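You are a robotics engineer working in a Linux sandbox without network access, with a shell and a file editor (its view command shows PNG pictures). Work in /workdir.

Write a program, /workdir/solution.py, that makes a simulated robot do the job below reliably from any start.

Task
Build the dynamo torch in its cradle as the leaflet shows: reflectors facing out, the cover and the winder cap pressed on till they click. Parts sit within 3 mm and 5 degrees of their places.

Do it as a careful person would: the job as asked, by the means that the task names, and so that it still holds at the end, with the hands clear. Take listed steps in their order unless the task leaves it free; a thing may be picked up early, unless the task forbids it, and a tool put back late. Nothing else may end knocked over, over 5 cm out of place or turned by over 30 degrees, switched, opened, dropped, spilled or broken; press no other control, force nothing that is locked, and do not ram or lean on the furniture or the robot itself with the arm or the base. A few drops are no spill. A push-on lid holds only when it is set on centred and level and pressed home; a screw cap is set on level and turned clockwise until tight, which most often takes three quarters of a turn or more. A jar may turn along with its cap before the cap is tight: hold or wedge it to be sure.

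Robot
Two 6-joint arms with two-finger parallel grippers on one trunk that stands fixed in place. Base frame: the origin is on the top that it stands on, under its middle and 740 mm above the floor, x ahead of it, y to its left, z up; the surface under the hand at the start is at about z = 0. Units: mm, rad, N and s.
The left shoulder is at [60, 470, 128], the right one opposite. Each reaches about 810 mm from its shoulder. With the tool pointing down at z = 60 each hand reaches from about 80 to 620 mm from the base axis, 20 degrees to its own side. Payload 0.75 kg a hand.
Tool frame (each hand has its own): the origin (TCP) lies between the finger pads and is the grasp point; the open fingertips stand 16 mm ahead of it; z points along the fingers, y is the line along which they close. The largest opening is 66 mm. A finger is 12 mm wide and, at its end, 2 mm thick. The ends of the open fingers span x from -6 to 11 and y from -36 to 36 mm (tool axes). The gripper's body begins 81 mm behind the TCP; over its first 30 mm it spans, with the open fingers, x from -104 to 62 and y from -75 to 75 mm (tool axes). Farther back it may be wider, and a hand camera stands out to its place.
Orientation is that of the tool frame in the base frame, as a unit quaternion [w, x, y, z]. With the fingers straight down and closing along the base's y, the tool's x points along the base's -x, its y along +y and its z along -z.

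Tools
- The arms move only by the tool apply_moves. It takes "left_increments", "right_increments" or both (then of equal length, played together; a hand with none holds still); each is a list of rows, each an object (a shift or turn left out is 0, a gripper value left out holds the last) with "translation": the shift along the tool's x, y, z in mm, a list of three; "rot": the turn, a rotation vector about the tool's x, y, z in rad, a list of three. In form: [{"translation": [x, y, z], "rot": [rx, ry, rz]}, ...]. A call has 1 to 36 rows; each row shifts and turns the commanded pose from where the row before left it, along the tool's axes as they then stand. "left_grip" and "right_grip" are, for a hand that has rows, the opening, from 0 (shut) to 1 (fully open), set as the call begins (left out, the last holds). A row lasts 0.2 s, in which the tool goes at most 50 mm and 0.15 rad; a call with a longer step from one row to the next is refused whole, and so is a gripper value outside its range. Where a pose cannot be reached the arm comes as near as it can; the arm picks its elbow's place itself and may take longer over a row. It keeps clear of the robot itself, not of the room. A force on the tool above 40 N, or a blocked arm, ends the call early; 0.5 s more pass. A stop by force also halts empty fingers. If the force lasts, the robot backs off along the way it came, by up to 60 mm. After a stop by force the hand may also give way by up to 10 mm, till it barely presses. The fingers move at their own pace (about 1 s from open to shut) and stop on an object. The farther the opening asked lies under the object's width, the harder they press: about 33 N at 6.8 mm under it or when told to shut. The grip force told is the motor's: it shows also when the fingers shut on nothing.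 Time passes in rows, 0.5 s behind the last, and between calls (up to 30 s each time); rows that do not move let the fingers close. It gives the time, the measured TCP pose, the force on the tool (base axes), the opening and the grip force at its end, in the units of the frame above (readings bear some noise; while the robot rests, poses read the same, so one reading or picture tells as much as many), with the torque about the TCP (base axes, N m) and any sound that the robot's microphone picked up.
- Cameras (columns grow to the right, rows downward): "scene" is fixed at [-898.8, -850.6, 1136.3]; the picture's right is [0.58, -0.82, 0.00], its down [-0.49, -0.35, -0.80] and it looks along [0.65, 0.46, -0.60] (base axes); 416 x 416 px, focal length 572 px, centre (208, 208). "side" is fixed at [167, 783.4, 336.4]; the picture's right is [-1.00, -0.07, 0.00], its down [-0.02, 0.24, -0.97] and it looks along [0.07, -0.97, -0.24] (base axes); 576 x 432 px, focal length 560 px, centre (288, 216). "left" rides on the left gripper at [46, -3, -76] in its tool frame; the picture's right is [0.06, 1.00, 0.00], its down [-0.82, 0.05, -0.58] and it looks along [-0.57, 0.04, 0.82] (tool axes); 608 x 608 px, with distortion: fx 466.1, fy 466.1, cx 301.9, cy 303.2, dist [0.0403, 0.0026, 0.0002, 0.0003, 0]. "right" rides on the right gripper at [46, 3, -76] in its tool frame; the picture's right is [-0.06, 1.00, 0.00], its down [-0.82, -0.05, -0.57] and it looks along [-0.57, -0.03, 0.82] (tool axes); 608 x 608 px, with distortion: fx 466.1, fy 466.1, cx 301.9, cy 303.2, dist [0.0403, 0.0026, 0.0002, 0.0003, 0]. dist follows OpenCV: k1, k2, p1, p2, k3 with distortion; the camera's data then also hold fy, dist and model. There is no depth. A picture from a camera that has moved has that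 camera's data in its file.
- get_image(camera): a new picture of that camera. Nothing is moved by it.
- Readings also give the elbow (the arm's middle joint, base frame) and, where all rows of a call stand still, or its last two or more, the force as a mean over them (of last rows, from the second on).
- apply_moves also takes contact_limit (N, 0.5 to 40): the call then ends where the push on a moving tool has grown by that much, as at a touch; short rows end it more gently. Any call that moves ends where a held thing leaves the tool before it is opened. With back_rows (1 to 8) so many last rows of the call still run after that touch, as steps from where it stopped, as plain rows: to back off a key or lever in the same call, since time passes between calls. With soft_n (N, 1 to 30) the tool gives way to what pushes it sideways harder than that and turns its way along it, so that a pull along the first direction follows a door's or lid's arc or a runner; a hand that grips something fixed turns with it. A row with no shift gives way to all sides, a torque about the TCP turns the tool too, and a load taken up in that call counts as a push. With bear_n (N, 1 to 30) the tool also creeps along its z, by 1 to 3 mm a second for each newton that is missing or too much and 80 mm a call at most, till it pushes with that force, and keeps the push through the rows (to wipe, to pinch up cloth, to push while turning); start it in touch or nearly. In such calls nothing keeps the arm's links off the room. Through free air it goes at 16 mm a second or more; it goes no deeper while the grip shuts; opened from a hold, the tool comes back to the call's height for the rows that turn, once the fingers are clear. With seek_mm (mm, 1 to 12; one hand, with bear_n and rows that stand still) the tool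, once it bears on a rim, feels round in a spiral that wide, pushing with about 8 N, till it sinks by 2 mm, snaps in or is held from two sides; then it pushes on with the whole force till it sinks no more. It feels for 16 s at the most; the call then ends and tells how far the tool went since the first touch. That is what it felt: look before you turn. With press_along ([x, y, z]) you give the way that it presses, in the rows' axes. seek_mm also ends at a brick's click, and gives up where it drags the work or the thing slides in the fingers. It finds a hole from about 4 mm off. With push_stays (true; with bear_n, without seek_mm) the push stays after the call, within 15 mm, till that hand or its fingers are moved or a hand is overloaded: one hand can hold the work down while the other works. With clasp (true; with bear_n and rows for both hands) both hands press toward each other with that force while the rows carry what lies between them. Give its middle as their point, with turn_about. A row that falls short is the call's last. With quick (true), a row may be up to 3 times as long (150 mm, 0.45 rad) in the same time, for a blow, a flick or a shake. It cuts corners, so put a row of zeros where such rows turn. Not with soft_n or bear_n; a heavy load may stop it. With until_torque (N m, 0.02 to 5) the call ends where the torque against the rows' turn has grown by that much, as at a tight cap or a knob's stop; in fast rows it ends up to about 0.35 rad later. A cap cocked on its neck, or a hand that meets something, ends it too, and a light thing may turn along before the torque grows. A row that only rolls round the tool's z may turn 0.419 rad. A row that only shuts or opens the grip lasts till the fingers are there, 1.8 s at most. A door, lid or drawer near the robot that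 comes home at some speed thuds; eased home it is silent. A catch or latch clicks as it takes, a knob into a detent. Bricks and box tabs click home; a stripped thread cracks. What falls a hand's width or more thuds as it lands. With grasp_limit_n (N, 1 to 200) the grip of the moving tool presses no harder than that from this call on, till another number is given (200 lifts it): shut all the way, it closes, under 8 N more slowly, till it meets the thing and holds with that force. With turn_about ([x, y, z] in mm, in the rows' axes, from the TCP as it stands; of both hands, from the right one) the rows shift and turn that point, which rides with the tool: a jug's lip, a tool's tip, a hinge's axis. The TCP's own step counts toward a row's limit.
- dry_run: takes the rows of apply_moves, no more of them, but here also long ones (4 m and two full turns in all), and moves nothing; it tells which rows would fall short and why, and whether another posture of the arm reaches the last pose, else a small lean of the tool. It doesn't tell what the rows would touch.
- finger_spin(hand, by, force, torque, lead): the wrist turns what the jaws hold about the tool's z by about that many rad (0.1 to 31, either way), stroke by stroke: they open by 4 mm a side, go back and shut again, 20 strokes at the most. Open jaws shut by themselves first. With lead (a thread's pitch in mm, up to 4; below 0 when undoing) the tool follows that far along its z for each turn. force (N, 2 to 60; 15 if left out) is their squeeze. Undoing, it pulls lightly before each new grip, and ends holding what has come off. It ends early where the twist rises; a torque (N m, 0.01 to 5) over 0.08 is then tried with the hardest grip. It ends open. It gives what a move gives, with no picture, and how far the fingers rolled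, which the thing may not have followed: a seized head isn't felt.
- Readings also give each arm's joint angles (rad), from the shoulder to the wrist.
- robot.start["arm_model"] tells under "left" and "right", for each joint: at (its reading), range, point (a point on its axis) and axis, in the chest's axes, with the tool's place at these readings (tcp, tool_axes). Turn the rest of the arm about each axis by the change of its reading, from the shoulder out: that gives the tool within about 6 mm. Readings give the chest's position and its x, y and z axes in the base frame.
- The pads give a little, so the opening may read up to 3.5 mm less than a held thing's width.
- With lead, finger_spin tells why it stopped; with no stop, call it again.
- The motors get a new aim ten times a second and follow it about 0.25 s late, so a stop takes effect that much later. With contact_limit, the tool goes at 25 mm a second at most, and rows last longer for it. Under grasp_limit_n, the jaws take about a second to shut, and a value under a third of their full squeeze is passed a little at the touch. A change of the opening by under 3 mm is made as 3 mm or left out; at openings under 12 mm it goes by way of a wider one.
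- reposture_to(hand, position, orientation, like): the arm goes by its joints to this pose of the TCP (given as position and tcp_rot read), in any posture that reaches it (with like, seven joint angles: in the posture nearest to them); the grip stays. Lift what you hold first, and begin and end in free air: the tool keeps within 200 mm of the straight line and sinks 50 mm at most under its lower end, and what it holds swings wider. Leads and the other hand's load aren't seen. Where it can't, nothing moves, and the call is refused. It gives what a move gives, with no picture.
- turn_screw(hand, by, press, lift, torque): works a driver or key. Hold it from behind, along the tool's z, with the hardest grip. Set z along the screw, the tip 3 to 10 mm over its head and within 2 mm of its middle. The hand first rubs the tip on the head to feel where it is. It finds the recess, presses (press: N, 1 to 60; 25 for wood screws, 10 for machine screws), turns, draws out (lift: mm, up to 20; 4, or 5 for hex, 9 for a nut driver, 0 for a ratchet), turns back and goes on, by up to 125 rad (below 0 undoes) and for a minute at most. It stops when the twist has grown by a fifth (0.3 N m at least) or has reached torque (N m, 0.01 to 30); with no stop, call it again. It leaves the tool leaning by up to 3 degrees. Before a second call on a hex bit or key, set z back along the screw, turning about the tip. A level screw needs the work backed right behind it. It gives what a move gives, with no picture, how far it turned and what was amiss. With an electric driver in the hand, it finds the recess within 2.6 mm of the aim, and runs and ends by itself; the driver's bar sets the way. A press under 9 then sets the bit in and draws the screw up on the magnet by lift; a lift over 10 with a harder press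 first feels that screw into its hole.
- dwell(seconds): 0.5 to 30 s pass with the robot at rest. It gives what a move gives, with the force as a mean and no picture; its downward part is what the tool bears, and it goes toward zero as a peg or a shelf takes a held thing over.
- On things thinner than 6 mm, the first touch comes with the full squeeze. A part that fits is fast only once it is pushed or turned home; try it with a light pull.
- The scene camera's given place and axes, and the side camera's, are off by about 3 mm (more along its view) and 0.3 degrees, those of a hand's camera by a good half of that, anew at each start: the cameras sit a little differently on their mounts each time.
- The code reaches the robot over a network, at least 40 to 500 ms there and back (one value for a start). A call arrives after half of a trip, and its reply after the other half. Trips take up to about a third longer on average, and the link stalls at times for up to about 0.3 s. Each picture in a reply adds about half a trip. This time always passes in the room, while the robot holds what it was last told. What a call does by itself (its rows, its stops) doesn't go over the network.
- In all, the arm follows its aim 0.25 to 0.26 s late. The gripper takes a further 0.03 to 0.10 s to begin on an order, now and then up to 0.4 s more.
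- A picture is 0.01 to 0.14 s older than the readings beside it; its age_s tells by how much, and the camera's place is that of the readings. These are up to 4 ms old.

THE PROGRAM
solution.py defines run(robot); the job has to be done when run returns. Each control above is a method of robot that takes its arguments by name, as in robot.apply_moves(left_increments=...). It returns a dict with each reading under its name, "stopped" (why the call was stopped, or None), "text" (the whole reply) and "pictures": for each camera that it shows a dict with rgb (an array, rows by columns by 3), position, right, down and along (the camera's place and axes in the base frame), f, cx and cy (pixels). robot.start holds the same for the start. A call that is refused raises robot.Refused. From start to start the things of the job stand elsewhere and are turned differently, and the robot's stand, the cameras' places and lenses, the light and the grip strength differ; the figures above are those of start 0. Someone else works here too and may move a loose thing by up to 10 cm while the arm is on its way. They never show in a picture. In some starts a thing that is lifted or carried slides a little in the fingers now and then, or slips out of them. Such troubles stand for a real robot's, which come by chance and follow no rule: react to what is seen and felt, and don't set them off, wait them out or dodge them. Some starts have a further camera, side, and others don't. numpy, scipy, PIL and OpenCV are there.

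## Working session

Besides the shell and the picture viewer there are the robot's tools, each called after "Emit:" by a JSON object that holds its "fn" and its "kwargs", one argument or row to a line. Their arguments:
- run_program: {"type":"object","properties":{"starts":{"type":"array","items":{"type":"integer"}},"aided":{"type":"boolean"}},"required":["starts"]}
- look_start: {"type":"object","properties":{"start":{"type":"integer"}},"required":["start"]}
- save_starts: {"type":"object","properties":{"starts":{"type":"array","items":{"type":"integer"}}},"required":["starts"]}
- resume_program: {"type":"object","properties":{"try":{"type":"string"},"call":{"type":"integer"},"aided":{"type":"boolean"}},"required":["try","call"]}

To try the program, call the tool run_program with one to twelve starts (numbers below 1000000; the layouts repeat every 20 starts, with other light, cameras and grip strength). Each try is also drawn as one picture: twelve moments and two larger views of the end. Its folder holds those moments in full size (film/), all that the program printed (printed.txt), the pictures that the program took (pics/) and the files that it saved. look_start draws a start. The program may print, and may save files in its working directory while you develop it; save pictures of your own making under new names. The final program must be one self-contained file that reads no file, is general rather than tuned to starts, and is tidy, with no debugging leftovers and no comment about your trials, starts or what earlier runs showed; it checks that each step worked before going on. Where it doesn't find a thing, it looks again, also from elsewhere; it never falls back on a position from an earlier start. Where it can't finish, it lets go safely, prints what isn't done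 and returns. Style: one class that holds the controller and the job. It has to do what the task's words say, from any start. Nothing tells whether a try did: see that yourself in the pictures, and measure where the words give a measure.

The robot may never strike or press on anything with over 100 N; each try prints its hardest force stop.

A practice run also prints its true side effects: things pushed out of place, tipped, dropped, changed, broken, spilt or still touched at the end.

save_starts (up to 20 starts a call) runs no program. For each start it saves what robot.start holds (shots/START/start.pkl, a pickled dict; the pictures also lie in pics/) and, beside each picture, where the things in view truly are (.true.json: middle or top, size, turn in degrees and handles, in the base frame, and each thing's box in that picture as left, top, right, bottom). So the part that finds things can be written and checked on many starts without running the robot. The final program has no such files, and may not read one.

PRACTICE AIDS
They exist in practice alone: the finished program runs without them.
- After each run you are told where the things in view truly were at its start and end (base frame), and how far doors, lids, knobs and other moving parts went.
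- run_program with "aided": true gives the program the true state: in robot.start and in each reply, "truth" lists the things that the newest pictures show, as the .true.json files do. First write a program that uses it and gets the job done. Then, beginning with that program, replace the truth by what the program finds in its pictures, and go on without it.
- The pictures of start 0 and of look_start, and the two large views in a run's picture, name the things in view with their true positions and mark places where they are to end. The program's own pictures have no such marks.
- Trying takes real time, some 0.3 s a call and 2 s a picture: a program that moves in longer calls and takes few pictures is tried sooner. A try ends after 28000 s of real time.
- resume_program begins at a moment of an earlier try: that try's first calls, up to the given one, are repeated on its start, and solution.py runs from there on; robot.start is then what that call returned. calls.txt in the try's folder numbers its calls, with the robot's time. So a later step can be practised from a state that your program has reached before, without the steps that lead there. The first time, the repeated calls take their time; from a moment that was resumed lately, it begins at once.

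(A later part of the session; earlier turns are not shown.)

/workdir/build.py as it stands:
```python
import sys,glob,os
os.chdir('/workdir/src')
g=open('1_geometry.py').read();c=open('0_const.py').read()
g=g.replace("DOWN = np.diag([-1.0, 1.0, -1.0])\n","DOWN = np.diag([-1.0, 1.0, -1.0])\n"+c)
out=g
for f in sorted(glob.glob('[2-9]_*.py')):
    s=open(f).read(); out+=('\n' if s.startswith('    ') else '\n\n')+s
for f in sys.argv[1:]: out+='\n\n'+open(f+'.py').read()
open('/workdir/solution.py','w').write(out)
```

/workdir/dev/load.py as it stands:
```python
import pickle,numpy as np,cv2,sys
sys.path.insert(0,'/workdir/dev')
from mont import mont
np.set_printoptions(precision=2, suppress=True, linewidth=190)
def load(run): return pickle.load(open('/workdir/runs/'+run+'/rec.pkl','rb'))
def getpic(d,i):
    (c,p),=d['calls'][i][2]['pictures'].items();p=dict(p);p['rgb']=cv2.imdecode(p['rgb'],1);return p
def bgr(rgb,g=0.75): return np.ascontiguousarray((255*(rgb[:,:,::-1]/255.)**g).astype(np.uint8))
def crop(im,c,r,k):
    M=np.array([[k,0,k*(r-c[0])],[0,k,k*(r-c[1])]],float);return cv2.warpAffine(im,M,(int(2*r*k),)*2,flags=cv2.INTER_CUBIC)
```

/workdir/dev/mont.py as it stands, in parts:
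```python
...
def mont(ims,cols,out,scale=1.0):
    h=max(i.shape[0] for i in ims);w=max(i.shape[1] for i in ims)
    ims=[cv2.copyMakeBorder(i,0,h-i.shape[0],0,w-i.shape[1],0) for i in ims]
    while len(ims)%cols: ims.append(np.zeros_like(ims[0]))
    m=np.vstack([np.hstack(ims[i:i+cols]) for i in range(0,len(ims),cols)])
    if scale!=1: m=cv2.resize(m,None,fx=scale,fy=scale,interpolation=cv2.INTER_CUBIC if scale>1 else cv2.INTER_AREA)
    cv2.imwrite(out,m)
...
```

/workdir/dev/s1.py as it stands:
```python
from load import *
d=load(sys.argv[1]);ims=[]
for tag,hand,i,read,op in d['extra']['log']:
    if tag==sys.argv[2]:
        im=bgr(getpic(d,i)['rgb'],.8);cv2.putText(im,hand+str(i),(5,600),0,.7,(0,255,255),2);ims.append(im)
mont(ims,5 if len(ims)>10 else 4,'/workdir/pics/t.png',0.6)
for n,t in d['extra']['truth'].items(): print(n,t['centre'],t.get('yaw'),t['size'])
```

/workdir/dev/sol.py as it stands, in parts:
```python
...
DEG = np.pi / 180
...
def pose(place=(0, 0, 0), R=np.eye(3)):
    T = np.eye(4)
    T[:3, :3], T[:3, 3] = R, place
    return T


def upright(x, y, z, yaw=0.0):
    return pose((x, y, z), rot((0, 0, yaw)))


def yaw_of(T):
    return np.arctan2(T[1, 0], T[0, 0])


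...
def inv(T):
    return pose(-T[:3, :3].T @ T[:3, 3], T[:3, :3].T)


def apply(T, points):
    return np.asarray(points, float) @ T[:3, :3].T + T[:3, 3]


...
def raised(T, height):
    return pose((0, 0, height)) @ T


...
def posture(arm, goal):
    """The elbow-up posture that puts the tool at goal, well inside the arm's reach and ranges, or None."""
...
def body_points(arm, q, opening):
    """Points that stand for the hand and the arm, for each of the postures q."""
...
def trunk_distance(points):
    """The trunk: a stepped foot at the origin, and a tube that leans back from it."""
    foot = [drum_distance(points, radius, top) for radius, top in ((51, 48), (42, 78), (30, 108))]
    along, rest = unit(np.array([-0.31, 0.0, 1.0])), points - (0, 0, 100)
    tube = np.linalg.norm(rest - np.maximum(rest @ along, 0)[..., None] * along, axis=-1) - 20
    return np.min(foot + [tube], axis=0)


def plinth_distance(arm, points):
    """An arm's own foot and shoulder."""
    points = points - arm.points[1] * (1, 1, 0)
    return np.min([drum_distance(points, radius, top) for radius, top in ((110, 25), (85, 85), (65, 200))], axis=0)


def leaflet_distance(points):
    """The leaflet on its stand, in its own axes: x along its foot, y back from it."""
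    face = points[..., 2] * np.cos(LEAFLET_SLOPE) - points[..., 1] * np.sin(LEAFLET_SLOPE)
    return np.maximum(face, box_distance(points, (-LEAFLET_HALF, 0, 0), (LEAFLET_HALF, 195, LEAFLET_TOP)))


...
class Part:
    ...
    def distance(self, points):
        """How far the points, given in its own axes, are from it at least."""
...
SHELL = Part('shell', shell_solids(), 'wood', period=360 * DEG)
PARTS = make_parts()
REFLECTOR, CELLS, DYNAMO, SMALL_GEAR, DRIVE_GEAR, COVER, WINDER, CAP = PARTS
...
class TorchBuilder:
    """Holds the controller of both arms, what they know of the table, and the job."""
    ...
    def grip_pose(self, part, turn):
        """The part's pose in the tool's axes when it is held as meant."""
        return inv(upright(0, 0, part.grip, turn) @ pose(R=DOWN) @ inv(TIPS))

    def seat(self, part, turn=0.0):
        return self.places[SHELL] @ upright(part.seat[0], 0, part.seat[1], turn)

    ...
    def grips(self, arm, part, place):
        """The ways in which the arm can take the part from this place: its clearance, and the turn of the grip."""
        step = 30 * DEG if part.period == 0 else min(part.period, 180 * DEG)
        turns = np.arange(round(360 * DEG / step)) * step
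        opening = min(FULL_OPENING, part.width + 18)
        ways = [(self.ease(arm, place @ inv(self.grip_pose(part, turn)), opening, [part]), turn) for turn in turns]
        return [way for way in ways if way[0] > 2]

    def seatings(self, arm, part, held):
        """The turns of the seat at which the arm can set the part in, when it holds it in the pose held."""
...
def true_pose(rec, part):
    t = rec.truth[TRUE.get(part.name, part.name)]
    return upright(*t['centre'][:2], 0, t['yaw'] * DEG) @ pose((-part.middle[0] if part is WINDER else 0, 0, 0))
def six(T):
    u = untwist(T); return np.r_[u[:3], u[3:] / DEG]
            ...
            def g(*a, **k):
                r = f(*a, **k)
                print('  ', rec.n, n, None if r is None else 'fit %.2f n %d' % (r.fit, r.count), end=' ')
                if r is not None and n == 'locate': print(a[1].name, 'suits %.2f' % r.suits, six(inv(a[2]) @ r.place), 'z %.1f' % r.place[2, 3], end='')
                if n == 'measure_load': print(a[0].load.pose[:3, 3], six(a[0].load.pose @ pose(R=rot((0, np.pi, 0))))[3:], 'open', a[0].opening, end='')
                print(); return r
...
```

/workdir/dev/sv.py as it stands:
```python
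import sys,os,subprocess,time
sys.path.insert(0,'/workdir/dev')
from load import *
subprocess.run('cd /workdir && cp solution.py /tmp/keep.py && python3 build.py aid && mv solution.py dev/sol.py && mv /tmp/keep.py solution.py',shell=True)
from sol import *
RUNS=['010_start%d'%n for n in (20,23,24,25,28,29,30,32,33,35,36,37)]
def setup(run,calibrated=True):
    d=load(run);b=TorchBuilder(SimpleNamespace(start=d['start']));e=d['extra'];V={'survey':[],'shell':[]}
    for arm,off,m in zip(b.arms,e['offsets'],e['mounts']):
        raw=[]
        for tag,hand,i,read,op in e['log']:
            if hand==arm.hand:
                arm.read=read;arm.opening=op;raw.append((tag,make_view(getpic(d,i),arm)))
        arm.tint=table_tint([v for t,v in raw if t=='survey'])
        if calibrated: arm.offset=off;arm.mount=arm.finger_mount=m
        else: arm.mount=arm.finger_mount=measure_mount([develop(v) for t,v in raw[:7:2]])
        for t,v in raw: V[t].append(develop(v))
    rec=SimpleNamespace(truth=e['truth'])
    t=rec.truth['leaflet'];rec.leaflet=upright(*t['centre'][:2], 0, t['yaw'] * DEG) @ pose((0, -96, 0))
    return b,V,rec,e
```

```bash
cd /workdir && sed -n 120,330p runs/009_start1/printed.txt | cut -c1-175 | grep -v "peck [4-9] \|peck 1[01] \| push [36] "
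```

```text
   361 measure_load fit 0.54 n 43 [ 2.21  0.16 20.56] [ 0.08 -0.25 -0.09] open 10.5
   377 measure_load fit 0.46 n 35 [ 2.48  0.12 20.27] [ 0.12  0.38 -0.08] open 10.1
   peck 12 [0. 0.] [ 0.17  0.52 12.27 -0.04  0.08 -0.1 ] [ 0.66  0.3  11.39 -0.06 -0.15  0.11]  
   peck 13 [-0.  0.] [-0.64  0.24 13.51  0.06 -0.15  0.07] [ 0.48  0.26 11.45  0.15 -0.41  0.04]  
   peck 14 [-0.  0.] [-0.18 -0.08 13.69 -0.02 -0.01  0.03] [ 1.01  0.21 11.31 -0.02 -0.27  0.09]  
   peck 15 [-0. -0.] [ 0.15 -0.42 12.08 -0.1  -0.1   0.07] [ 0.07  0.07 11.53  0.2  -0.07 -0.11]  
   392 measure_load fit 0.50 n 38 [ 2.64  0.09 20.07] [ 0.22  0.61 -0.09] open 10.1
   peck 16 [0. 0.] [-0.03  0.11 13.1  -0.03  0.23 -0.02] [ 0.56 -0.27 11.57  0.11 -0.26 -0.04]  
   peck 17 [-0.  0.] [ 0.63  0.29 12.4  -0.12 -0.01  0.05] [ 1.61  0.87 11.59  0.18 -0.46  0.05]  
   peck 18 [-0.  0.] [ 0.03 -0.01 11.31 -0.06  0.07  0.03] [ 1.3   0.43 11.37  0.05 -0.43  0.1 ]  
   peck 19 [ 0. -0.] [-0.27 -0.65 11.89 -0.17  0.06  0.07] [ 0.23 -0.39 11.55  0.03 -0.18 -0.01]  
   415 measure_load fit 0.43 n 33 [ 2.46  0.12 20.01] [ 0.19  0.15 -0.09] open 10.1
   peck 20 [0. 0.] [ 0.28  0.55 12.84  0.01 -0.07  0.07] [ 1.95  0.75 11.59  0.04 -0.56  0.14]  
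   peck 21 [0. 0.] [-0.06 -0.13 11.6  -0.21  0.04  0.14] [-0.32  0.77 10.75  0.11 -0.03  0.04]  
   425 down [-1.09  0.65  1.95  0.19  0.03 -0.03] F [0.6, 0.2, 5.5] open 10.1 | 
   428 push 10 [-1.1   0.75  1.85  0.19  0.03 -0.02] F [1.9, -2.4, 9.4] open 10.1 | 
   430 relax [-0.99  0.67  1.86  0.27  0.05 -0.1 ] F [-0.5, 2.1, 1.5] open 10.1 | 
   431 open [-1.2   1.    1.87  0.36  0.1  -0.14] F [-1.4, 1.7, -0.6] open 23.4 | 
   seated fit 0.66 n 88 [-0.92  0.83  2.04 -0.19  0.04  0.  ] {'name': 'small gear', 'centre': [234.0, 23.0, 36.0], 'size': [33.0, 33.0, 14.0], 'yaw': -110.0, 'tilt': 0, 'foot
== drive gear
right 0.0 0.0
   439 locate fit 0.71 n 157 drive gear suits 0.97 [  0.21  -1.15   0.31   0.03   0.02 -15.68] z 0.3
   441 locate fit 0.62 n 144 drive gear suits 0.97 [  0.01  -0.05  -0.38  -0.1    0.14 -13.71] z -0.1
   447 measure_load fit 0.45 n 64 [ 2.99 -0.08 31.19] [-0.01  0.57 -0.21] open 9.4
   450 measure_load fit 0.49 n 72 [ 3.   -0.15 31.26] [-0.19  0.97 -0.42] open 9.4
   shell fit 0.66 n 216 [ 0.    0.29 -0.09  0.1  -0.26 -0.01]
   peck 0 [1.6  0.04] [ 1.78 -0.32 10.77 -0.16 -0.08  0.11] [ 1.82 -0.13  9.16 -0.02  0.02 -0.06]  
   peck 1 [ 1.71 -1.51] [ 2.08 -0.9  11.58  0.01 -0.22 -0.03] [ 0.96 -0.42  8.95  0.2   0.32 -0.03]  
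   peck 2 [ 0.39 -0.44] [ 0.59 -1.15 11.97 -0.16 -0.03  0.3 ] [-0.57 -0.04  6.34  0.09  0.03  0.21] IN 
   peck 3 [ 1.09 -1.17] [ 0.38 -0.94 11.06  0.01  0.14 -0.04] [ 0.41 -0.82  8.75  0.05  0.24 -0.05]  
   469 measure_load fit 0.49 n 70 [ 3.1  -0.09 31.07] [-0.29  1.06 -0.28] open 9.4
   487 measure_load fit 0.53 n 64 [ 2.07 -0.19 31.42] [-0.19  0.21 -0.22] open 6.6
   506 measure_load fit 0.47 n 55 [ 2.08 -0.13 31.26] [-0.14 -0.08  0.08] open 6.6
   peck 12 [-0. -0.] [ 0.19  0.79 11.93  0.08 -0.09 -0.05] [-0.13  0.09  5.91 -0.07  0.14 -0.13] IN 
   512 down [-0.47  0.19  1.39 -0.04  0.21 -0.13] F [0.1, 1.8, 3.9] open 6.6 | 
   515 push 10 [-0.17 -0.5  -0.11 -0.21  0.06 -0.15] F [2.3, 5.0, 8.7] open 6.6 | 
   517 relax [-0.18 -0.4  -0.11 -0.21  0.07 -0.16] F [0.3, -1.1, 2.0] open 6.6 | 
   518 open [-0.18 -0.4  -0.11 -0.21  0.07 -0.16] F [0.3, -0.6, 0.0] open 19.9 | 
   seated fit 0.73 n 154 [-0.19 -0.06 -0.02  0.09 -0.06 -0.36] {'name': 'drive gear', 'centre': [232.0, -5.0, 52.0], 'size': [42.0, 42.0, 30.0], 'yaw': -91.0, 'tilt': 0, 'foot
== cover
right 0.0 0.0
   525 locate fit 0.80 n 125 cover suits 0.91 [-0.12  1.46 -0.69 -0.01 -0.17 -1.43] z -0.7
   527 locate fit 0.74 n 115 cover suits 0.91 [0.07 0.01 0.34 0.05 0.08 0.03] z -0.3
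   534 measure_load fit 0.54 n 71 [ 0.92 -0.12 25.43] [-0.05  0.02  0.38] open 55.0
   538 measure_load fit 0.26 n 34 [ 0.93 -1.33 26.25] [-0.18 -0.01  0.27] open 55.0
   peck 0 [1.1  1.11] [ 1.08  1.86  8.93 -0.07  0.11  0.09] [1.2  2.17 8.41 0.15 0.43 0.12]  
   peck 1 [ 0.06 -0.77] [ 0.36 -0.64  9.13  0.12  0.05  0.1 ] [-0.39 -0.87  7.71  0.11  0.38  0.07]  
   peck 2 [-1.61 -0.42] [-1.19 -0.38  8.84 -0.07 -0.21 -0.06] [-2.35 -0.47  6.6   0.02  0.12 -0.14]  
   peck 3 [-0.33 -1.64] [-0.48 -0.87  7.24  0.1  -0.23 -0.04] [-0.77 -0.68  6.02  0.11 -0.06 -0.08]  
   557 measure_load fit 0.54 n 68 [ 2.47 -0.4  28.88] [-0.18  0.53 -0.35] open 55.0
   575 measure_load fit 0.69 n 87 [ 1.75 -0.1  29.99] [-0.06 -0.71  0.14] open 55.0
   596 measure_load fit 0.67 n 85 [ 1.64 -0.02 30.17] [-0.09 -0.93  0.21] open 55.0
   peck 12 [0. 0.] [ 0.4   0.15  8.9  -0.02  0.04  0.02] [ 0.46  0.45  1.89 -0.   -0.25 -0.  ] IN 
   600 down [-0.68  0.61  1.77 -0.03  0.02 -0.05] F [4.6, 12.5, 1.4] open 55.0 | 
   603 push 10 [ 0.24  0.33  1.6  -0.2  -0.54 -0.05] F [-3.9, -10.2, 3.8] open 55.0 | 
   604 push 15 [ 0.4   0.17  1.   -0.14 -0.65  0.03] F [-3.6, -7.3, 9.4] open 55.0 | 
   605 push 20 [ 0.43  0.29  0.6  -0.11 -0.69  0.04] F [-0.4, -1.3, 14.8] open 55.0 | 
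   606 push 25 [ 0.23  0.18  0.2  -0.12 -0.68  0.05] F [2.8, 8.9, 22.4] open 55.0 | heard: snap
   607 push 30 [ 0.34  0.18  0.1  -0.12 -0.71  0.05] F [-1.4, -3.2, 24.6] open 55.0 | 
   609 relax [ 0.47  0.43  0.4  -0.03 -0.77  0.09] F [-2.1, -4.1, -1.6] open 55.0 | 
   610 open [ 2.06  0.31  0.43 -0.13 -1.13  0.06] F [-2.1, -8.7, -2.5] open 65.9 | 
   seated fit 0.92 n 132 [ 0.02  0.97  0.42  0.24 -0.15  0.02] {'name': 'torch cover', 'centre': [234.0, 38.0, 35.0], 'size': [140.0, 56.0, 27.0], 'yaw': -91.0, 'tilt': 0, 'fo
== winder
right 0.0 0.0
   617 locate fit 0.64 n 95 winder suits 0.95 [-0.25  0.59  0.48 -0.03  0.2  -0.46] z 0.5
   619 locate fit 0.61 n 94 winder suits 0.92 [-0.04  0.15  0.14 -0.02  0.15 -0.11] z 0.6
   625 measure_load fit 0.56 n 74 [ 2.14 -0.21 19.42] [-0.12 -0.3   0.28] open 18.3
   629 measure_load fit 0.65 n 85 [ 2.31 -0.02 18.03] [-0.07 -2.55  0.21] open 17.9
   shell fit 1.00 n 119 [ 0.    0.66 -0.01 -0.09 -0.27 -0.06]
   peck 0 [ 0.14 -0.56] [-0.46 -0.2  15.01  0.14  0.09  0.11] [ 0.45  0.27 10.3  -0.01  0.31 -0.21] IN 
   peck 1 [-0.47 -0.45] [-0.07 -1.23 14.31 -0.25 -0.09  0.21] [-0.6   0.21 11.39  0.18  0.18  0.01]  
   peck 2 [1.75 0.48] [ 2.51  0.46 15.94  0.09 -0.2  -0.03] [ 1.42 -0.62 12.21 -0.05  0.15 -0.07]  
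   peck 3 [ 0.63 -0.61] [ 0.91 -0.55 15.02 -0.16 -0.09 -0.33] [ 0.54  0.42  9.6   0.13  0.02 -0.05] IN 
   650 measure_load fit 0.64 n 83 [ 2.3  -0.01 17.95] [-0.05 -2.66  0.19] open 17.9
   667 measure_load fit 0.66 n 86 [ 2.21  0.02 17.46] [-0.05 -3.91  0.1 ] open 17.9
   691 measure_load fit 0.67 n 85 [ 2.31 -0.01 17.86] [-0.05 -2.93  0.17] open 17.9
   peck 12 [0. 0.] [ 0.06  0.04 14.88 -0.14 -0.04 -0.13] [-0.94  0.73  7.55 -0.03 -0.06  0.  ] IN 
   697 down [-2.83  1.    2.01  0.06  0.48 -0.06] F [0.9, 3.5, 9.2] open 17.9 | 
   700 push 10 [-2.94  1.    2.01  0.07  0.52 -0.05] F [-0.6, -0.9, 7.5] open 17.9 | 
   702 relax [-2.94  1.1   2.11  0.06  0.49 -0.06] F [-2.7, -5.8, -1.5] open 17.9 | 
   703 open [-2.6   0.89  2.01  0.02  0.39 -0.05] F [-3.0, -6.6, -2.3] open 31.2 | 
   seated fit 0.83 n 115 [-2.22  1.44  1.37 -0.49  1.06 -0.13] {'name': 'torch winder', 'centre': [234.0, 21.0, 62.0], 'size': [66.0, 19.0, 26.0], 'yaw': -91.0, 'tilt': 1, 'fo
== winder cap
right 0.0 -0.0
   709 locate fit 0.91 n 41 winder cap suits 0.97 [ 0.91  0.16  0.24  0.04 -0.07 -0.  ] z 0.2
   711 locate fit 0.91 n 41 winder cap suits 0.97 [-0.49 -0.38  0.04  0.03 -0.12 -0.  ] z 0.3
   719 measure_load fit 0.83 n 20 [ 1.05 -0.18 19.57] [ 0.04 -0.74  0.  ] open 14.8
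   722 measure_load fit 0.87 n 20 [ 1.26 -0.21 19.24] [ 0.05 -0.55  0.  ] open 14.8
   shell fit 1.00 n 125 [ 0.    0.54 -0.22 -0.08 -0.26 -0.05]
   peck 0 [0.45 1.43] [ 0.82  1.14  8.06 -0.05 -0.33  0.03] [-1.02  1.23  6.82  0.07  0.35  0.01]  
   peck 1 [ 0.99 -0.99] [ 2.01 -0.84  8.17 -0.1  -0.2  -0.15] [ 0.19  0.02  6.53  0.19  0.35 -0.11]  
   peck 2 [-0.72  1.34] [-0.45  1.88  9.05 -0.11 -0.14 -0.09] [-1.97  2.41  6.7   0.09  0.45 -0.09]  
   peck 3 [-1.78  1.16] [-1.76  0.87  8.83 -0.05 -0.03 -0.08] [-2.37  1.49  2.91  0.06 -0.04  0.12] IN 
   742 measure_load fit 0.83 n 19 [ 1.45 -0.18 19.  ] [ 0.05 -0.22  0.  ] open 14.8
   760 measure_load fit 0.91 n 21 [ 1.59 -0.15 18.83] [ 0.03 -0.01  0.  ] open 14.8
   779 measure_load fit 0.75 n 18 [ 1.3  -0.26 19.22] [ 0.04 -0.13  0.  ] open 14.8
   peck 12 [-0.  0.] [0.08 0.51 7.98 0.07 0.16 0.11] [-1.57  0.82  4.94  0.2   0.57 -0.21]  
   peck 13 [-0.  0.] [ 1.32 -0.55  7.42 -0.22 -0.46 -0.09] [-2.15  0.78  6.54  0.12  0.53 -0.11]  
   peck 14 [0. 0.] [-0.23 -0.04  8.79 -0.08 -0.04 -0.09] [-2.25  0.61  6.63  0.21  0.81 -0.09]  
   peck 15 [-0. -0.] [ 0.55  0.    9.09 -0.01 -0.01 -0.09] [-1.05  0.62  6.85  0.18  0.51 -0.09]  
   800 measure_load fit 0.87 n 20 [ 1.13 -0.17 19.4 ] [ 0.06 -0.47  0.  ] open 14.8
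   peck 16 [-0. -0.] [-0.04 -0.14  8.98 -0.05  0.07  0.08] [-1.   -0.01  6.45  0.1   0.52 -0.02]  
   peck 17 [ 0. -0.] [-2.02  0.34  9.64  0.02  0.58 -0.08] [ 0.31 -0.21  3.38  0.01 -0.06  0.03] IN 
   809 down [-0.75  0.71  1.84  0.16  0.31 -0.02] F [1.3, 2.8, 4.4] open 14.8 | 
   812 push 10 [-0.41  0.53  1.65  0.17  0.22  0.02] F [1.5, 5.0, 8.6] open 14.8 | 
   813 push 15 [-0.3   0.43  1.55  0.16  0.19  0.03] F [1.7, 5.7, 11.6] open 14.8 | 
   814 push 20 [-0.18  0.2   1.35  0.09  0.16  0.01] F [1.4, 4.5, 16.1] open 14.8 | 
   815 push 25 [-0.49  0.2   0.35  0.09  0.17  0.02] F [-0.6, 1.6, 21.5] open 14.8 | heard: snap
   816 push 30 [-0.38  0.2   0.25  0.08  0.15  0.02] F [1.5, 5.1, 27.0] open 14.8 | 
   818 relax [-0.39  0.42  0.75  0.15  0.17  0.03] F [-1.2, -3.2, 0.6] open 14.8 | 
   819 open [0.07 0.21 0.76 0.09 0.01 0.03] F [-1.2, -4.6, -1.5] open 27.7 | 
   seated fit 0.89 n 40 [-1.15  1.    1.73  0.35  0.39 -0.  ] {'name': 'winder cap', 'centre': [233.0, -5.0, 67.0], 'size': [16.0, 16.0, 11.0], 'yaw': -92.0, 'tilt': 0, 'foot_
time 973.3 824
```

```bash
cd /workdir && cat layouts.py; ls shots shots/3 shots/3/pics; cat dev/m3.py | head -30; cat runs/010_start33/printed.txt; cd dev; python3 s1.py 010_start33 survey
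```

```text
import json,pickle,numpy as np,cv2
for s in range(20):
    t=json.load(open(f'shots/{s}/pics/000_scene.true.json'))['things']
    d=pickle.load(open(f'shots/{s}/start.pkl','rb'))
    print(s,d['left_position'],d['right_position'],[c for c in d['pictures']], d['pictures']['scene']['position'],d['pictures']['side']['position'], d['arm_model']['left']['point'][1])
    for x in t: print('    ',x['name'],x['centre'],x['size'],x['yaw'],x['tilt'],x['foot_top_z'])
shots:
0
1
10
11
12
13
14
15
16
17
18
19
2
3
4
5
6
7
8
9

shots/3:
pics
start.pkl

shots/3/pics:
000_left.json
000_left.png
000_left.true.json
000_right.json
000_right.png
000_right.true.json
000_scene.json
000_scene.png
000_scene.true.json
000_side.json
000_side.png
000_side.true.json
import pickle,numpy as np,sys
sys.path.insert(0,'/workdir')
import solution as S
np.set_printoptions(precision=2, suppress=True, linewidth=200)
for s in (2,7,14,18):
  d=pickle.load(open(f'runs/006_start{s}/rec.pkl','rb'))
  A={h:S.make_arm(d['start'],h) for h in('left','right')}
  for i,(h,n,q0,goal,q,aim,head,sag) in enumerate(d['extra']['moves']):
    if abs(q-goal).max()>0.03: print(s,i,h,n,'from',S.forward(A[h],q0)[0][:3,3],q0,'to',S.forward(A[h],goal)[0][:3,3],goal,'err',q-goal)
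  t0=0;T={}
  for i,(name,kw,r) in enumerate(d['calls']):
    if isinstance(r,str): print(name,r);continue
    if 'time' in r:
        T.setdefault(name,[]).append((r['time']-t0,len(kw.get('left_increments',kw.get('right_increments',[])))));t0=r['time']
        ex=[l for l in r['text'].split('\n') if not l.startswith(('left','right','time','chest'))]
        if ex: print(i,name,ex)
  print({k:np.mean(v,0) for k,v in T.items()})
time 163.6 88 [5, 5] [('parts bin', [639.0, -487.0, 63.0])]
reflector block [171.0, 377.0, 13.0] 6.0 [21.0, 44.0, 26.0]
cell pack [126.0, 98.0, 11.0] 154.0 [17.0, 34.0, 22.0]
dynamo [-3.0, 168.0, 9.0] -162.0 [22.0, 22.0, 18.0]
small gear [149.0, 22.0, 7.0] -45.0 [33.0, 33.0, 14.0]
drive gear [341.0, 15.0, 15.0] -9.0 [42.0, 42.0, 30.0]
torch winder [118.0, -89.0, 13.0] -168.0 [66.0, 19.0, 26.0]
torch cover [314.0, -212.0, 13.0] -110.0 [140.0, 56.0, 27.0]
winder cap [308.0, 116.0, 6.0] -127.0 [16.0, 16.0, 11.0]
torch shell [251.0, -12.0, 29.0] -79.0 [140.0, 56.0, 34.0]
leaflet [530.0, 23.0, 133.0] -77.0 [420.0, 193.0, 265.0]
insulating tape [433.0, 574.0, 10.0] -79.0 [62.0, 62.0, 19.0]
parts bin [639.0, -487.0, 63.0] 11.0 [150.0, 235.0, 125.0]
```

View /workdir/pics/t.png

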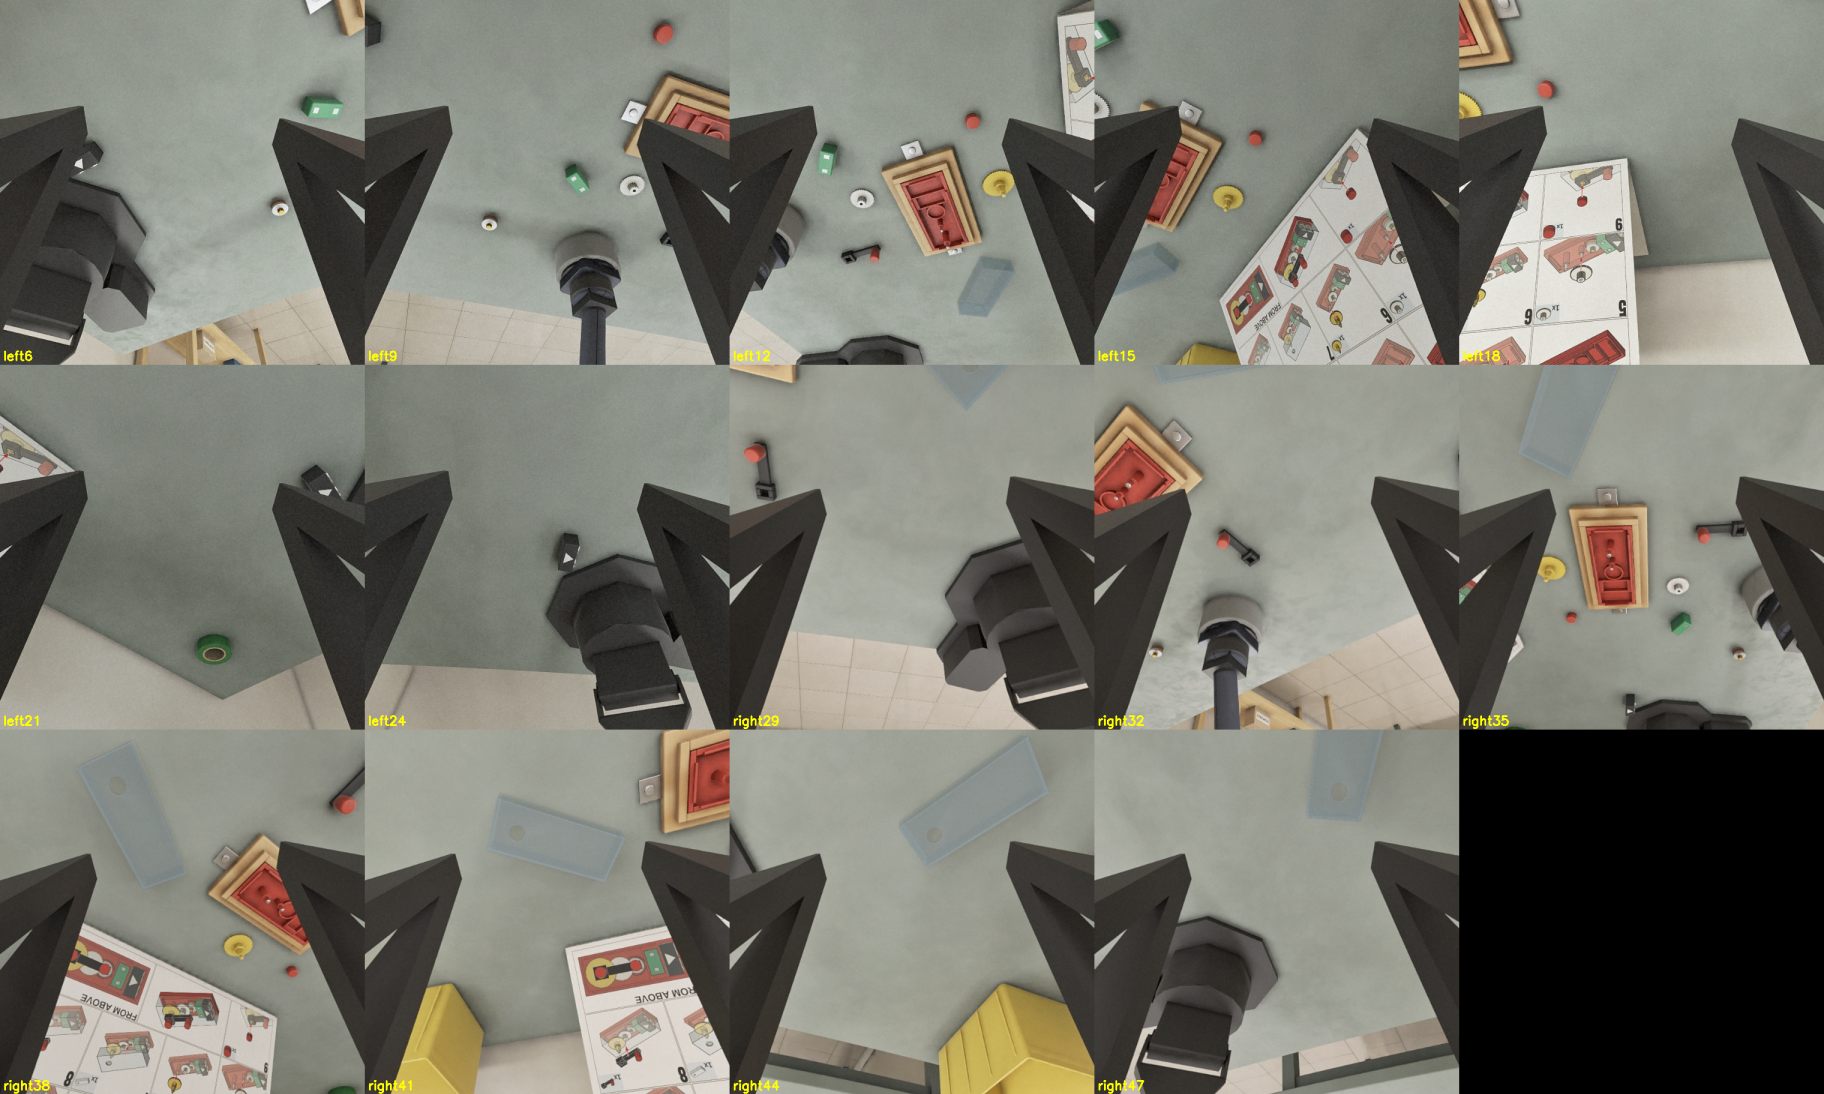

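```bash
cd /workdir/dev && cat p2.py p6.py; cat > s5.py <<'E'
from sv import *
import json,glob
for s in range(20):
    st=pickle.load(open(f'/workdir/shots/{s}/start.pkl','rb'));tr={}
    for f in glob.glob(f'/workdir/shots/{s}/pics/*.true.json'):
        for t in json.load(open(f))['things']: tr[t['name']]=t
    rec=SimpleNamespace(truth=tr);b=TorchBuilder(SimpleNamespace(start=st))
    t=tr['leaflet'];b.leaflet=upright(*t['centre'][:2], 0, t['yaw'] * DEG) @ pose((0, -96, 0))
    for p in [SHELL]+PARTS:
        try:b.places[p]=true_pose(rec,p)
        except KeyError: pass
    out=[]
    for p in PARTS:
        if p not in b.places: out.append('   ??   ');continue
        o=[];g=[]
        for arm in b.arms:
            for gap,turn in b.grips(arm,p,b.places[p]):
                g.append((gap,arm.hand[0]))
                for gap2,_ in b.seatings(arm,p,b.grip_pose(p,turn)): o.append((min(gap,gap2),gap,gap2,arm.hand[0]))
        out.append('%s%3d/%3d'%(max(o)[3],max(o)[1],max(o)[2]) if o else ' REL%s%3d'%(max(g)[1],max(g)[0]) if g else ' NONE   ')
        b.places[p]=b.seat(p);b.fitted.append(p)
    print('%2d'%s,' | '.join(out))
E
python3 s5.py
```

```text
from load import *
from models import *
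import os,copy
V=pickle.load(open('V.pkl','rb'))
if os.path.exists('D.pkl'): D.update({k:{**D[k],**v} for k,v in pickle.load(open('D.pkl','rb')).items()})
def bundle(name,views,free,plan,prior=1.5):
    p=dict(D[name]);p0=dict(p);n=len(free)
    for reach in plan:
        pt=part(name,p);M=[];alts=[]
        for k in free:
            q=dict(p);q[k]+=.02;a=copy.copy(pt);a.edges=points_like(name,p,q);alts.append(a)
        for v in views:
            w=develop(v);T=v.T;e=visible_edges(w,pt,T);px,nn=image_normals(w,T,e.points,e.across)
            fo,_,sc=meet_edges(w,T,e,reach);off=((fo-px)*nn).sum(1)
            Jp=np.zeros((len(px),n))
            for k,a in enumerate(alts):
                r0,r1=pt.edges[e.index],a.edges[e.index]
                bev=np.where(r0[:,12:13]>0,(e.points-r0[:,:3])/np.maximum(r0[:,12:13],1e-9),0)
                Jp[:,k]=((project(w,apply(T,r1[:,:3]+bev*r1[:,12:13]))-px)*nn).sum(1)/.02
            M.append((e,off,sc,np.minimum(1,sc/12)*np.where(e.tinted,1,.5),Jp,edge_jacobian(w,T,e.points,nn)))
        x=np.zeros(n+6*len(views))
        for it in range(7):
            scale=max(.7,reach*.55**(it+1));H=np.zeros((len(x),)*2);g=np.zeros(len(x))
            H[:n,:n]+=np.eye(n)/prior**2;g[:n]+=np.array([p0[k]-p[k] for k in free])/prior**2
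            for i,(e,off,sc,w0,Jp,J) in enumerate(M):
                ix=np.r_[np.arange(n),n+6*i+np.arange(6)];A=np.c_[Jp,J];r=off-A@x[ix];w=w0/(1+(r/scale)**2)**2
                H[np.ix_(ix,ix)]+=A.T@(A*w[:,None]);g[ix]+=A.T@(w*off);v=views[i]
                W0=1/np.array(getattr(v,'sig',(20,20,20,.1,.1,.1)),float)**2;H[ix[n:],ix[n:]]+=W0
                if hasattr(v,'T0'): g[ix[n:]]+=W0*untwist(inv(v.T)@v.T0)
                v.fit=NS(edges=e,good=(sc>0)&(abs(r)<1.2))
            x=np.linalg.solve(H,g)
        for k,f in enumerate(free): p[f]+=x[k]
        for i,v in enumerate(views): v.T=v.T@twist(x[n+6*i:n+6*i+6]);v.fit.pose=v.T
    sd=np.sqrt(np.diag(np.linalg.inv(H))[:n])
    print(name,'fit',np.array([v.fit.good.mean() for v in views]));print('  ',' '.join('%s=%.2f(%.2f)'%(k,p[k],s) for k,s in zip(free,sd)))
    D[name]=p
def save(): pickle.dump(D,open('D.pkl','wb'));pickle.dump(V,open('V.pkl','wb'))
def refit(name,reaches=(14,9,6,4,2.5)):
    pt=part(name)
    for v in V:
        if getattr(v,'name','')==name: v.T=refine(develop(v),pt,v.T,(8,8,8,.1,.1,.1),reaches=reaches).pose
if __name__=='__main__':
    vs=[v for v in V if getattr(v,'name','')=='shell']
    free='bx by bz bw fx fy fz ox oy wz lxo lye lz lyo r1a r1b r2a r2b rz ri ro ringz p1r p1z n1r n1z p2z n2r n2z'.split()
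    refit('shell');bundle('shell',vs,free,(4,3,2.5));refit('shell');bundle('shell',vs,free,(3,2.5,2));save()
    mont([draw(v,v.fit,1.4) for v in vs[::8][:4]],2,'/workdir/pics/t.png')
from p2 import *
C={}
for v in V:
    n=getattr(v,'name','')
    if not n or not hasattr(v,'fit') or v.fit.good.mean()<.62: continue
    w=develop(v);pt=part(n);g=np.stack(np.meshgrid(np.arange(0,608,3.),np.arange(0,608,3.)),-1)
    _,m,nr,wh=cast([(pt,v.T)],rays(w,g));m=np.where(wh==0,m,-1).reshape(g.shape[:2]);col=sample(w.colours,g);fr=sample(w.free,g)>.99
    for k in np.unique(m):
        mk=cv2.erode((m==k).astype(np.uint8),np.ones((3,3)))>0
        if k<0: mk&=cv2.dilate((m>=0).astype(np.uint8),np.ones((9,9)))>0
        x=col[mk&fr]
        if len(x): C.setdefault((list(COLOURS)[k] if k>=0 else 'around',n),[]).append(x[np.random.randint(len(x),size=200)])
for k in sorted(C):
    x=np.concatenate(C[k]);p=np.percentile(x,(3,15,85,97),axis=0);print('%-8s %-10s'%k,'a',p[:,0],'b',p[:,1],'l',p[:,2],'suit %.2f'%looks_like(x,MATERIAL.get(k[0],0)).mean())
 0 r  9/ 52 | l 50/ 58 | r 27/ 52 | l 35/ 54 | r 27/119 | r 94/ 72 | r 72/115 | r 31/139
 1 l 63/ 82 | l 35/110 | l 67/104 | l 57/ 94 | r 52/ 86 | r109/ 92 | r 47/ 82 | l 27/137
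 2 l 28/ 58 | l 22/108 | l 77/103 | r  8/100 | r 47/ 84 | r 15/102 | r  3/ 82 | r 24/112
 3 l 11/ 52 | l 28/ 50 | l 71/ 52 | l 44/ 65 | r 41/ 85 | l 38/134 | r 75/158 | l 54/163
 4 r 10/ 30 |  NONE    | r 46/ 83 |  RELl 73 |  RELl 47 | r 13/ 74 | r 61/117 |  NONE   
 5 l 85/ 55 | l 45/ 67 | l 31/ 83 | l 68/106 | l 49/ 89 |  RELr 95 |  RELr 50 |  RELr 28
 6  RELr 23 | l 51/ 62 | l 39/130 | l 44/124 | r 49/142 | r103/137 | r 79/155 | r 49/161
 7 l 38/ 66 | l 17/ 71 | l 65/ 71 | l  9/ 89 | r 33/103 | r 46/108 | r 80/100 | r 33/122
 8 l 28/ 57 | l 18/ 67 | l 66/ 71 | l 21/ 83 | l 33/ 91 |  RELr145 | l 25/142 | l 36/147
 9 l 60/ 64 | l 51/ 68 | l 52/ 66 | l 26/ 73 | r111/ 81 | r 42/ 62 |  RELl 28 | r 51/ 87
10  NONE    | l 32/116 |  NONE    | l101/112 |  RELr102 |  RELr 72 |  RELr 72 | l 58/167
11 l 79/ 43 | l 81/ 48 | r 26/ 83 | r 69/ 79 | r 45/129 | r 81/120 | r 44/144 | r 81/150
12 l  6/ 85 | l 58/ 93 | l 26/115 | l 47/111 | r 46/126 |  RELr 92 | r 46/126 | r110/130
13 l  3/ 43 | l 35/ 43 | l 63/ 40 | l 33/ 51 | r 26/ 90 | r 71/ 78 | r 26/153 |  RELl 28
14 l 41/ 72 | l 47/ 89 | l 28/ 94 | l 49/ 89 |  NONE    |  RELr193 | l  2/144 | l 62/149
15 r 12/ 80 |  RELl116 | r 52/ 57 | r 44/ 48 | r 14/ 79 | r 17/108 | r 26/135 | r 23/179
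16 l  9/ 94 |  NONE    | l 76/113 | l 36/118 | l 66/ 98 |  RELr 41 |  RELr 78 |  RELr 35Traceback (most recent call last):
  File "/workdir/dev/s5.py", line 19, in <module>
    for gap2,_ in b.seatings(arm,p,b.grip_pose(p,turn)): o.append((min(gap,gap2),gap,gap2,arm.hand[0]))
                  ~~~~~~~~~~^^^^^^^^^^^^^^^^^^^^^^^^^^^
  File "/workdir/dev/sol.py", line 1047, in seatings
    ways = [(self.ease(arm, self.seat(part, turn) @ inv(held), part.width + 8, [SHELL, part] + self.fitted), turn) for turn in turns]
                            ~~~~~~~~~^^^^^^^^^^^^
  File "/workdir/dev/sol.py", line 1024, in seat
    return self.places[SHELL] @ upright(part.seat[0], 0, part.seat[1], turn)
           ~~~~~~~~~~~^^^^^^^
KeyError: <sol.Part object at 0x7fa12661f620>
```

```bash
cd /workdir/dev && cat > s6.py <<'E'
from sv import *
import json,glob
def layout(s):
    st=pickle.load(open(f'/workdir/shots/{s}/start.pkl','rb'));tr={}
    for f in glob.glob(f'/workdir/shots/{s}/pics/*.true.json'):
        for t in json.load(open(f))['things']: tr[t['name']]=t
    if s in (17,): tr.update(load('010_start37')['extra']['truth'])
    rec=SimpleNamespace(truth=tr);b=TorchBuilder(SimpleNamespace(start=st))
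    t=tr['leaflet'];b.leaflet=upright(*t['centre'][:2], 0, t['yaw'] * DEG) @ pose((0, -96, 0))
    for p in [SHELL]+PARTS:
        try:b.places[p]=true_pose(rec,p)
        except KeyError: print('missing',s,p.name)
    return b
if __name__=='__main__':
  for s,p in ((4,CELLS),(4,CAP),(10,REFLECTOR),(10,DYNAMO),(14,DRIVE_GEAR),(16,CELLS),(13,REFLECTOR),(14,WINDER),(2,WINDER),(12,REFLECTOR)):
    b=layout(s)
    for q in PARTS[:PARTS.index(p)]: b.places[q]=b.seat(q)
    print(s,p.name,b.places[p][:2,3],round(yaw_of(b.places[p])/DEG),'in leaflet',six(inv(b.leaflet)@b.places[p])[[0,1,5]],'shell',b.places[SHELL][:2,3])
    for arm in b.arms:
        o=[]
        step = 30 * DEG if p.period == 0 else min(p.period, 180 * DEG)
        for turn in np.arange(round(360*DEG/step))*step:
            T=b.places[p]@inv(b.grip_pose(p,turn));q=posture(arm,T);q2=posture(arm,raised(T,60))
            if q is None or q2 is None: o.append('-');continue
            hand,links=body_points(arm,np.array([q,q2]),min(66,p.width+18));H=hand.reshape(-1,3);L=links.reshape(-1,3)
            g=dict(trunk=trunk_distance(H).min(),trunkL=trunk_distance(L).min()-35,leaf=leaflet_distance(apply(inv(b.leaflet),H)).min(),leafL=leaflet_distance(apply(inv(b.leaflet),L)).min()-35,plinth=plinth_distance(arm,H).min())
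            for k,T in b.places.items():
                if k is not p: g[k.name]=k.distance(apply(inv(T),H)).min()
            k=min(g,key=g.get);o.append('%s %d'%(k,g[k]))
        print('   ',arm.hand,'dist %d'%np.linalg.norm((b.places[p][:3,3]-arm.points[1])[:2]),o)
  print(arm.points,arm.limits)
E
python3 s6.py
```

```text
4 cell pack [427. -10.] 11 in leaflet [  21.9 -102.8  107. ] shell [353. -42.]
    left dist 604 ['-', '-']
    right dist 588 ['-', '-']
4 winder cap [467. -14.] -62 in leaflet [ 21.7 -62.6  34. ] shell [353. -42.]
    left dist 632 ['-', '-', '-', '-', '-', '-', '-', '-', '-', '-', '-', '-']
    right dist 611 ['-', '-', '-', '-', '-', '-', '-', '-', '-', '-', '-', '-']
10 reflector block [480.  44.] -47 in leaflet [ 21.13 -68.39  42.  ] shell [368.  70.]
    left dist 598 ['-', '-']
    right dist 663 ['-', '-']
10 dynamo [493. -45.] -133 in leaflet [110.35 -56.95 -44.  ] shell [368.  70.]
    left dist 672 ['-', '-', '-', '-', '-', '-', '-', '-', '-', '-', '-', '-']
    right dist 606 ['-', '-', '-', '-', '-', '-', '-', '-', '-', '-', '-', '-']
14 drive gear [446.  29.] -48 in leaflet [205.11 -79.24  33.  ] shell [348. 128.]
    left dist 586 ['-', '-', '-', '-']
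    right dist 630 ['-', '-', '-', '-']
16 cell pack [119. 349.] -2 in leaflet [-263.28 -361.81   80.  ] shell [331. 116.]
    left dist 134 ['plinth -8', 'plinth -11']
    right dist 821 ['-', '-']
13 reflector block [171. 377.] 6 in leaflet [-425.68 -174.17   83.  ] shell [251. -12.]
    left dist 144 ['plinth 3', 'plinth 3']
    right dist 854 ['-', '-']
14 winder [102.02 -28.41] -115 in leaflet [ 208.   -427.97  -34.  ] shell [348. 128.]
    left dist 500 ['trunk 2', 'trunk 1']
    right dist 443 ['trunk 2', 'trunk 1']
2 winder [  32.49 -331.82] -49 in leaflet [ 465.14 -294.02   47.  ] shell [208.  56.]
    left dist 802 ['-', '-']
    right dist 141 ['plinth -16', 'plinth 3']
12 reflector block [256. 235.] -3 in leaflet [   8.94 -120.15   83.  ] shell [214. 100.]
    left dist 306 ['shell 6', 'shell 6']
    right dist 731 ['-', '-']
[[  60.14 -469.88   80.  ]
 [  60.14 -469.88  128.  ]
 [ 185.09 -289.14  340.8 ]
 [ 295.14 -129.91  391.2 ]
 [ 350.22  -50.29  416.3 ]
 [ 348.52  -52.5   311.6 ]] [[-3.05  3.05]
 [-1.82  1.22]
 [ 0.03  3.11]
 [-3.05  3.05]
 [-1.83  2.2 ]
 [-3.05  3.05]]
```

```bash
cd /workdir/dev && cat > s7.py <<'E'
from sv import *
d=load('009_start1');b=TorchBuilder(SimpleNamespace(start=d['start']))
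print(d['start']['truth'] and [t for t in d['start']['truth'] if 'drive' in t['name']])
ims=[bgr(getpic(d,i)['rgb'],.8) for i in (438,440,446,449,486,521)]
mont([crop(i,(304,230),130,2.3) for i in ims],3,'/workdir/pics/t.png')
E
python3 s7.py; python3 - <<'E'
import sys;sys.path.insert(0,'/workdir/dev')
import os;os.chdir('/workdir/dev')
from load import *
from models import *
V=pickle.load(open('V.pkl','rb'))
import collections
print(collections.Counter(getattr(v,'name','') for v in V));v=[v for v in V if 'drive' in getattr(v,'name','')][0];print(vars(v).keys(), vars(v.arm).keys())
E
cat ../src/x2.py | head -50; cat p1.py
```

```text
[{'name': 'drive gear', 'centre': [215.0, -138.0, 15.0], 'size': [42.0, 42.0, 30.0], 'yaw': -3.0, 'tilt': 0, 'foot_top_z': [0.0, 30.0]}]
Counter({'': 55, 'shell': 32, 'cap': 20, 'winder': 19, 'cover': 19, 'reflector': 18, 'cell': 18, 'dynamo': 18, 'small': 11, 'drive': 10})
dict_keys(['arm', 'rgb', 'lens', 'f', 'read', 'opening', 'dist', 'tag', 's', 'name', 'T', 'T0', 'sig', 'fit']) dict_keys(['hand', 'real', 'zero', 'limits', 'points', 'axes', 'screws', 'tool', 'given_mount', 'mount', 'finger_shift', 'offset', 'sag', 'heading', 'read', 'aim', 'opening', 'load', 'sightings', 'tint', 'finger_mount'])
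TRUE = {'shell':'torch shell','cover':'torch cover','winder':'torch winder'}
def true_pose(rec, part):
    t = rec.truth[TRUE.get(part.name, part.name)]
    return upright(*t['centre'][:2], 0, t['yaw'] * DEG) @ pose((-part.middle[0] if part is WINDER else 0, 0, 0))
def six(T):
    u = untwist(T); return np.r_[u[:3], u[3:] / DEG]
def spy(b, rec):
    for n in ('locate', 'measure_load', 'sight_shell'):
        def wrap_(f, n=n):
            def g(*a, **k):
                r = f(*a, **k)
                print('  ', rec.n, n, None if r is None else 'fit %.2f n %d' % (r.fit, r.count), end=' ')
                if r is not None and n == 'locate': print(a[1].name, 'suits %.2f' % r.suits, six(inv(a[2]) @ r.place), 'z %.1f' % r.place[2, 3], end='')
                if n == 'measure_load': print(a[0].load.pose[:3, 3], six(a[0].load.pose @ pose(R=rot((0, np.pi, 0))))[3:], 'open', a[0].opening, end='')
                print(); return r
            return g
        setattr(b, n, wrap_(getattr(b, n)))
def prepare(b, rec):
    t = rec.truth['leaflet']
    b.leaflet = upright(*t['centre'][:2], 0, t['yaw'] * DEG) @ pose((0, -96, 0))
    for p in [SHELL] + PARTS: b.places[p] = true_pose(rec, p)
    for arm in b.arms[::-1]: b.park(arm)
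    for arm, s in zip(b.arms, (1, -1)):
        views = []
        for yaw in (0, 1.0 * s):
            b.travel(arm, pose((250, s * 300, 230), rot((0, 0, yaw)) @ DOWN))
            views.append(make_view(rec.get_image(camera=arm.hand)['pictures'][arm.hand], arm))
        arm.tint = table_tint(views)
        arm.mount = arm.finger_mount = measure_mount([develop(v) for v in views])
        b.learn_arm(arm); b.park(arm)
        print(arm.hand, 'offset', arm.offset / DEG, 'shell', six(inv(true_pose(rec, SHELL)) @ b.places[SHELL]))
def run(robot):
    rec = Rec(robot); b = TorchBuilder(rec); spy(b, rec)
    def show(tag, arm, seat):
        r = b.reply
        print('  ', rec.n, tag, six(inv(seat) @ b.tool(arm) @ arm.load.pose), 'F', r[arm.hand + '_ft_force'], 'open', arm.opening, '|', ' / '.join(l for l in r['text'].split('\n') if not l.startswith(('left_', 'right_', 'chest'))))
    try:
        prepare(b, rec); last = None
        for part in PARTS:
            print('==', part.name)
            opts = []
            for arm in b.arms:
                for gap, turn in b.grips(arm, part, b.places[part]):
                    for gap2, turn2 in b.seatings(arm, part, b.grip_pose(part, turn)):
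                        opts.append((min(gap, 15) + min(gap2, 15) - np.linalg.norm(b.places[part][:3, 3] - arm.points[1]) / 100 - np.linalg.norm(b.seat(part)[:3, 3] - arm.points[1]) / 100, arm, turn, turn2))
            _, arm, turn, turn2 = max(opts, key=lambda o: o[0])
            if last is not None and last is not arm: b.park(last)
            last = arm
            print(arm.hand, turn, turn2)
            b.pick(arm, part, turn)
from load import *
from models import *
import time
P={n:part(n) for n in D}
out=[]
for s in (2,7,14,18):
    d=load(f'006_start{s}');tr=d['extra']['truth']
    arms={h:make_arm(d['start'],h) for h in('left','right')};V=[]
    for tag,h,i,q,o in d['extra']['log']:
        a=arms[h];a.read=q;a.opening=o;v=make_view(getpic(d,i),a);v.tag=tag;v.s=s;V.append(v)
    for h,a in arms.items(): a.tint=table_tint([v for v in V if v.arm is a and v.tag=='survey'])
    for v in V:
        if v.tag=='survey': out.append(v);continue
        n=[k for k in TRUE if TRUE[k]==v.tag][0];t=tr[v.tag];pt=P[n];w=develop(v);t0=time.time()
        C=inv(camera_of(v));G=[]
        for dy in ((0,90,180,270) if n in('reflector','winder','cell') else (0,180) if n=='cover' else (0,)):
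            G.append(C@upright(*t['centre'][:2],0,(t['yaw']+dy)*DEG)@pose((-pt.middle[0],0,0)))
        m=match(w,pt,G,35)
        dy=np.degrees(wrap(yaw_of(camera_of(v)@m.pose)-t['yaw']*DEG))
        m2=match(w,pt,[pose(m.pose[:3,3]*(k-1))@m.pose@upright(0,0,0,y) for k in(.92,.96,1,1.04,1.08) for y in (-.07,0,.07)],4)
        f=refine(w,pt,m2.pose,(5,5,5,.05,.05,.1),reaches=(10,6,4,2.5))
        v.name=n;v.T=f.pose;out.append(v)
        if s==7 or m2.suits<.75: print(s,n,v.arm.hand,'dyaw %4.0f suits %.2f seen %.2f table %.2f fit %.2f  %.2fs'%(dy,m2.suits,m2.seen,m2.on_table,f.fit,time.time()-t0))
pickle.dump(out,open('V.pkl','wb'))Traceback (most recent call last):
  File "/workdir/dev/s7.py", line 4, in <module>
    ims=[bgr(getpic(d,i)['rgb'],.8) for i in (438,440,446,449,486,521)]
             ~~~~~~^^^^^
  File "/workdir/dev/load.py", line 7, in getpic
    (c,p),=d['calls'][i][2]['pictures'].items();p=dict(p);p['rgb']=cv2.imdecode(p['rgb'],1);return p
    ^^^^^^
ValueError: not enough values to unpack (expected 1, got 0)
```

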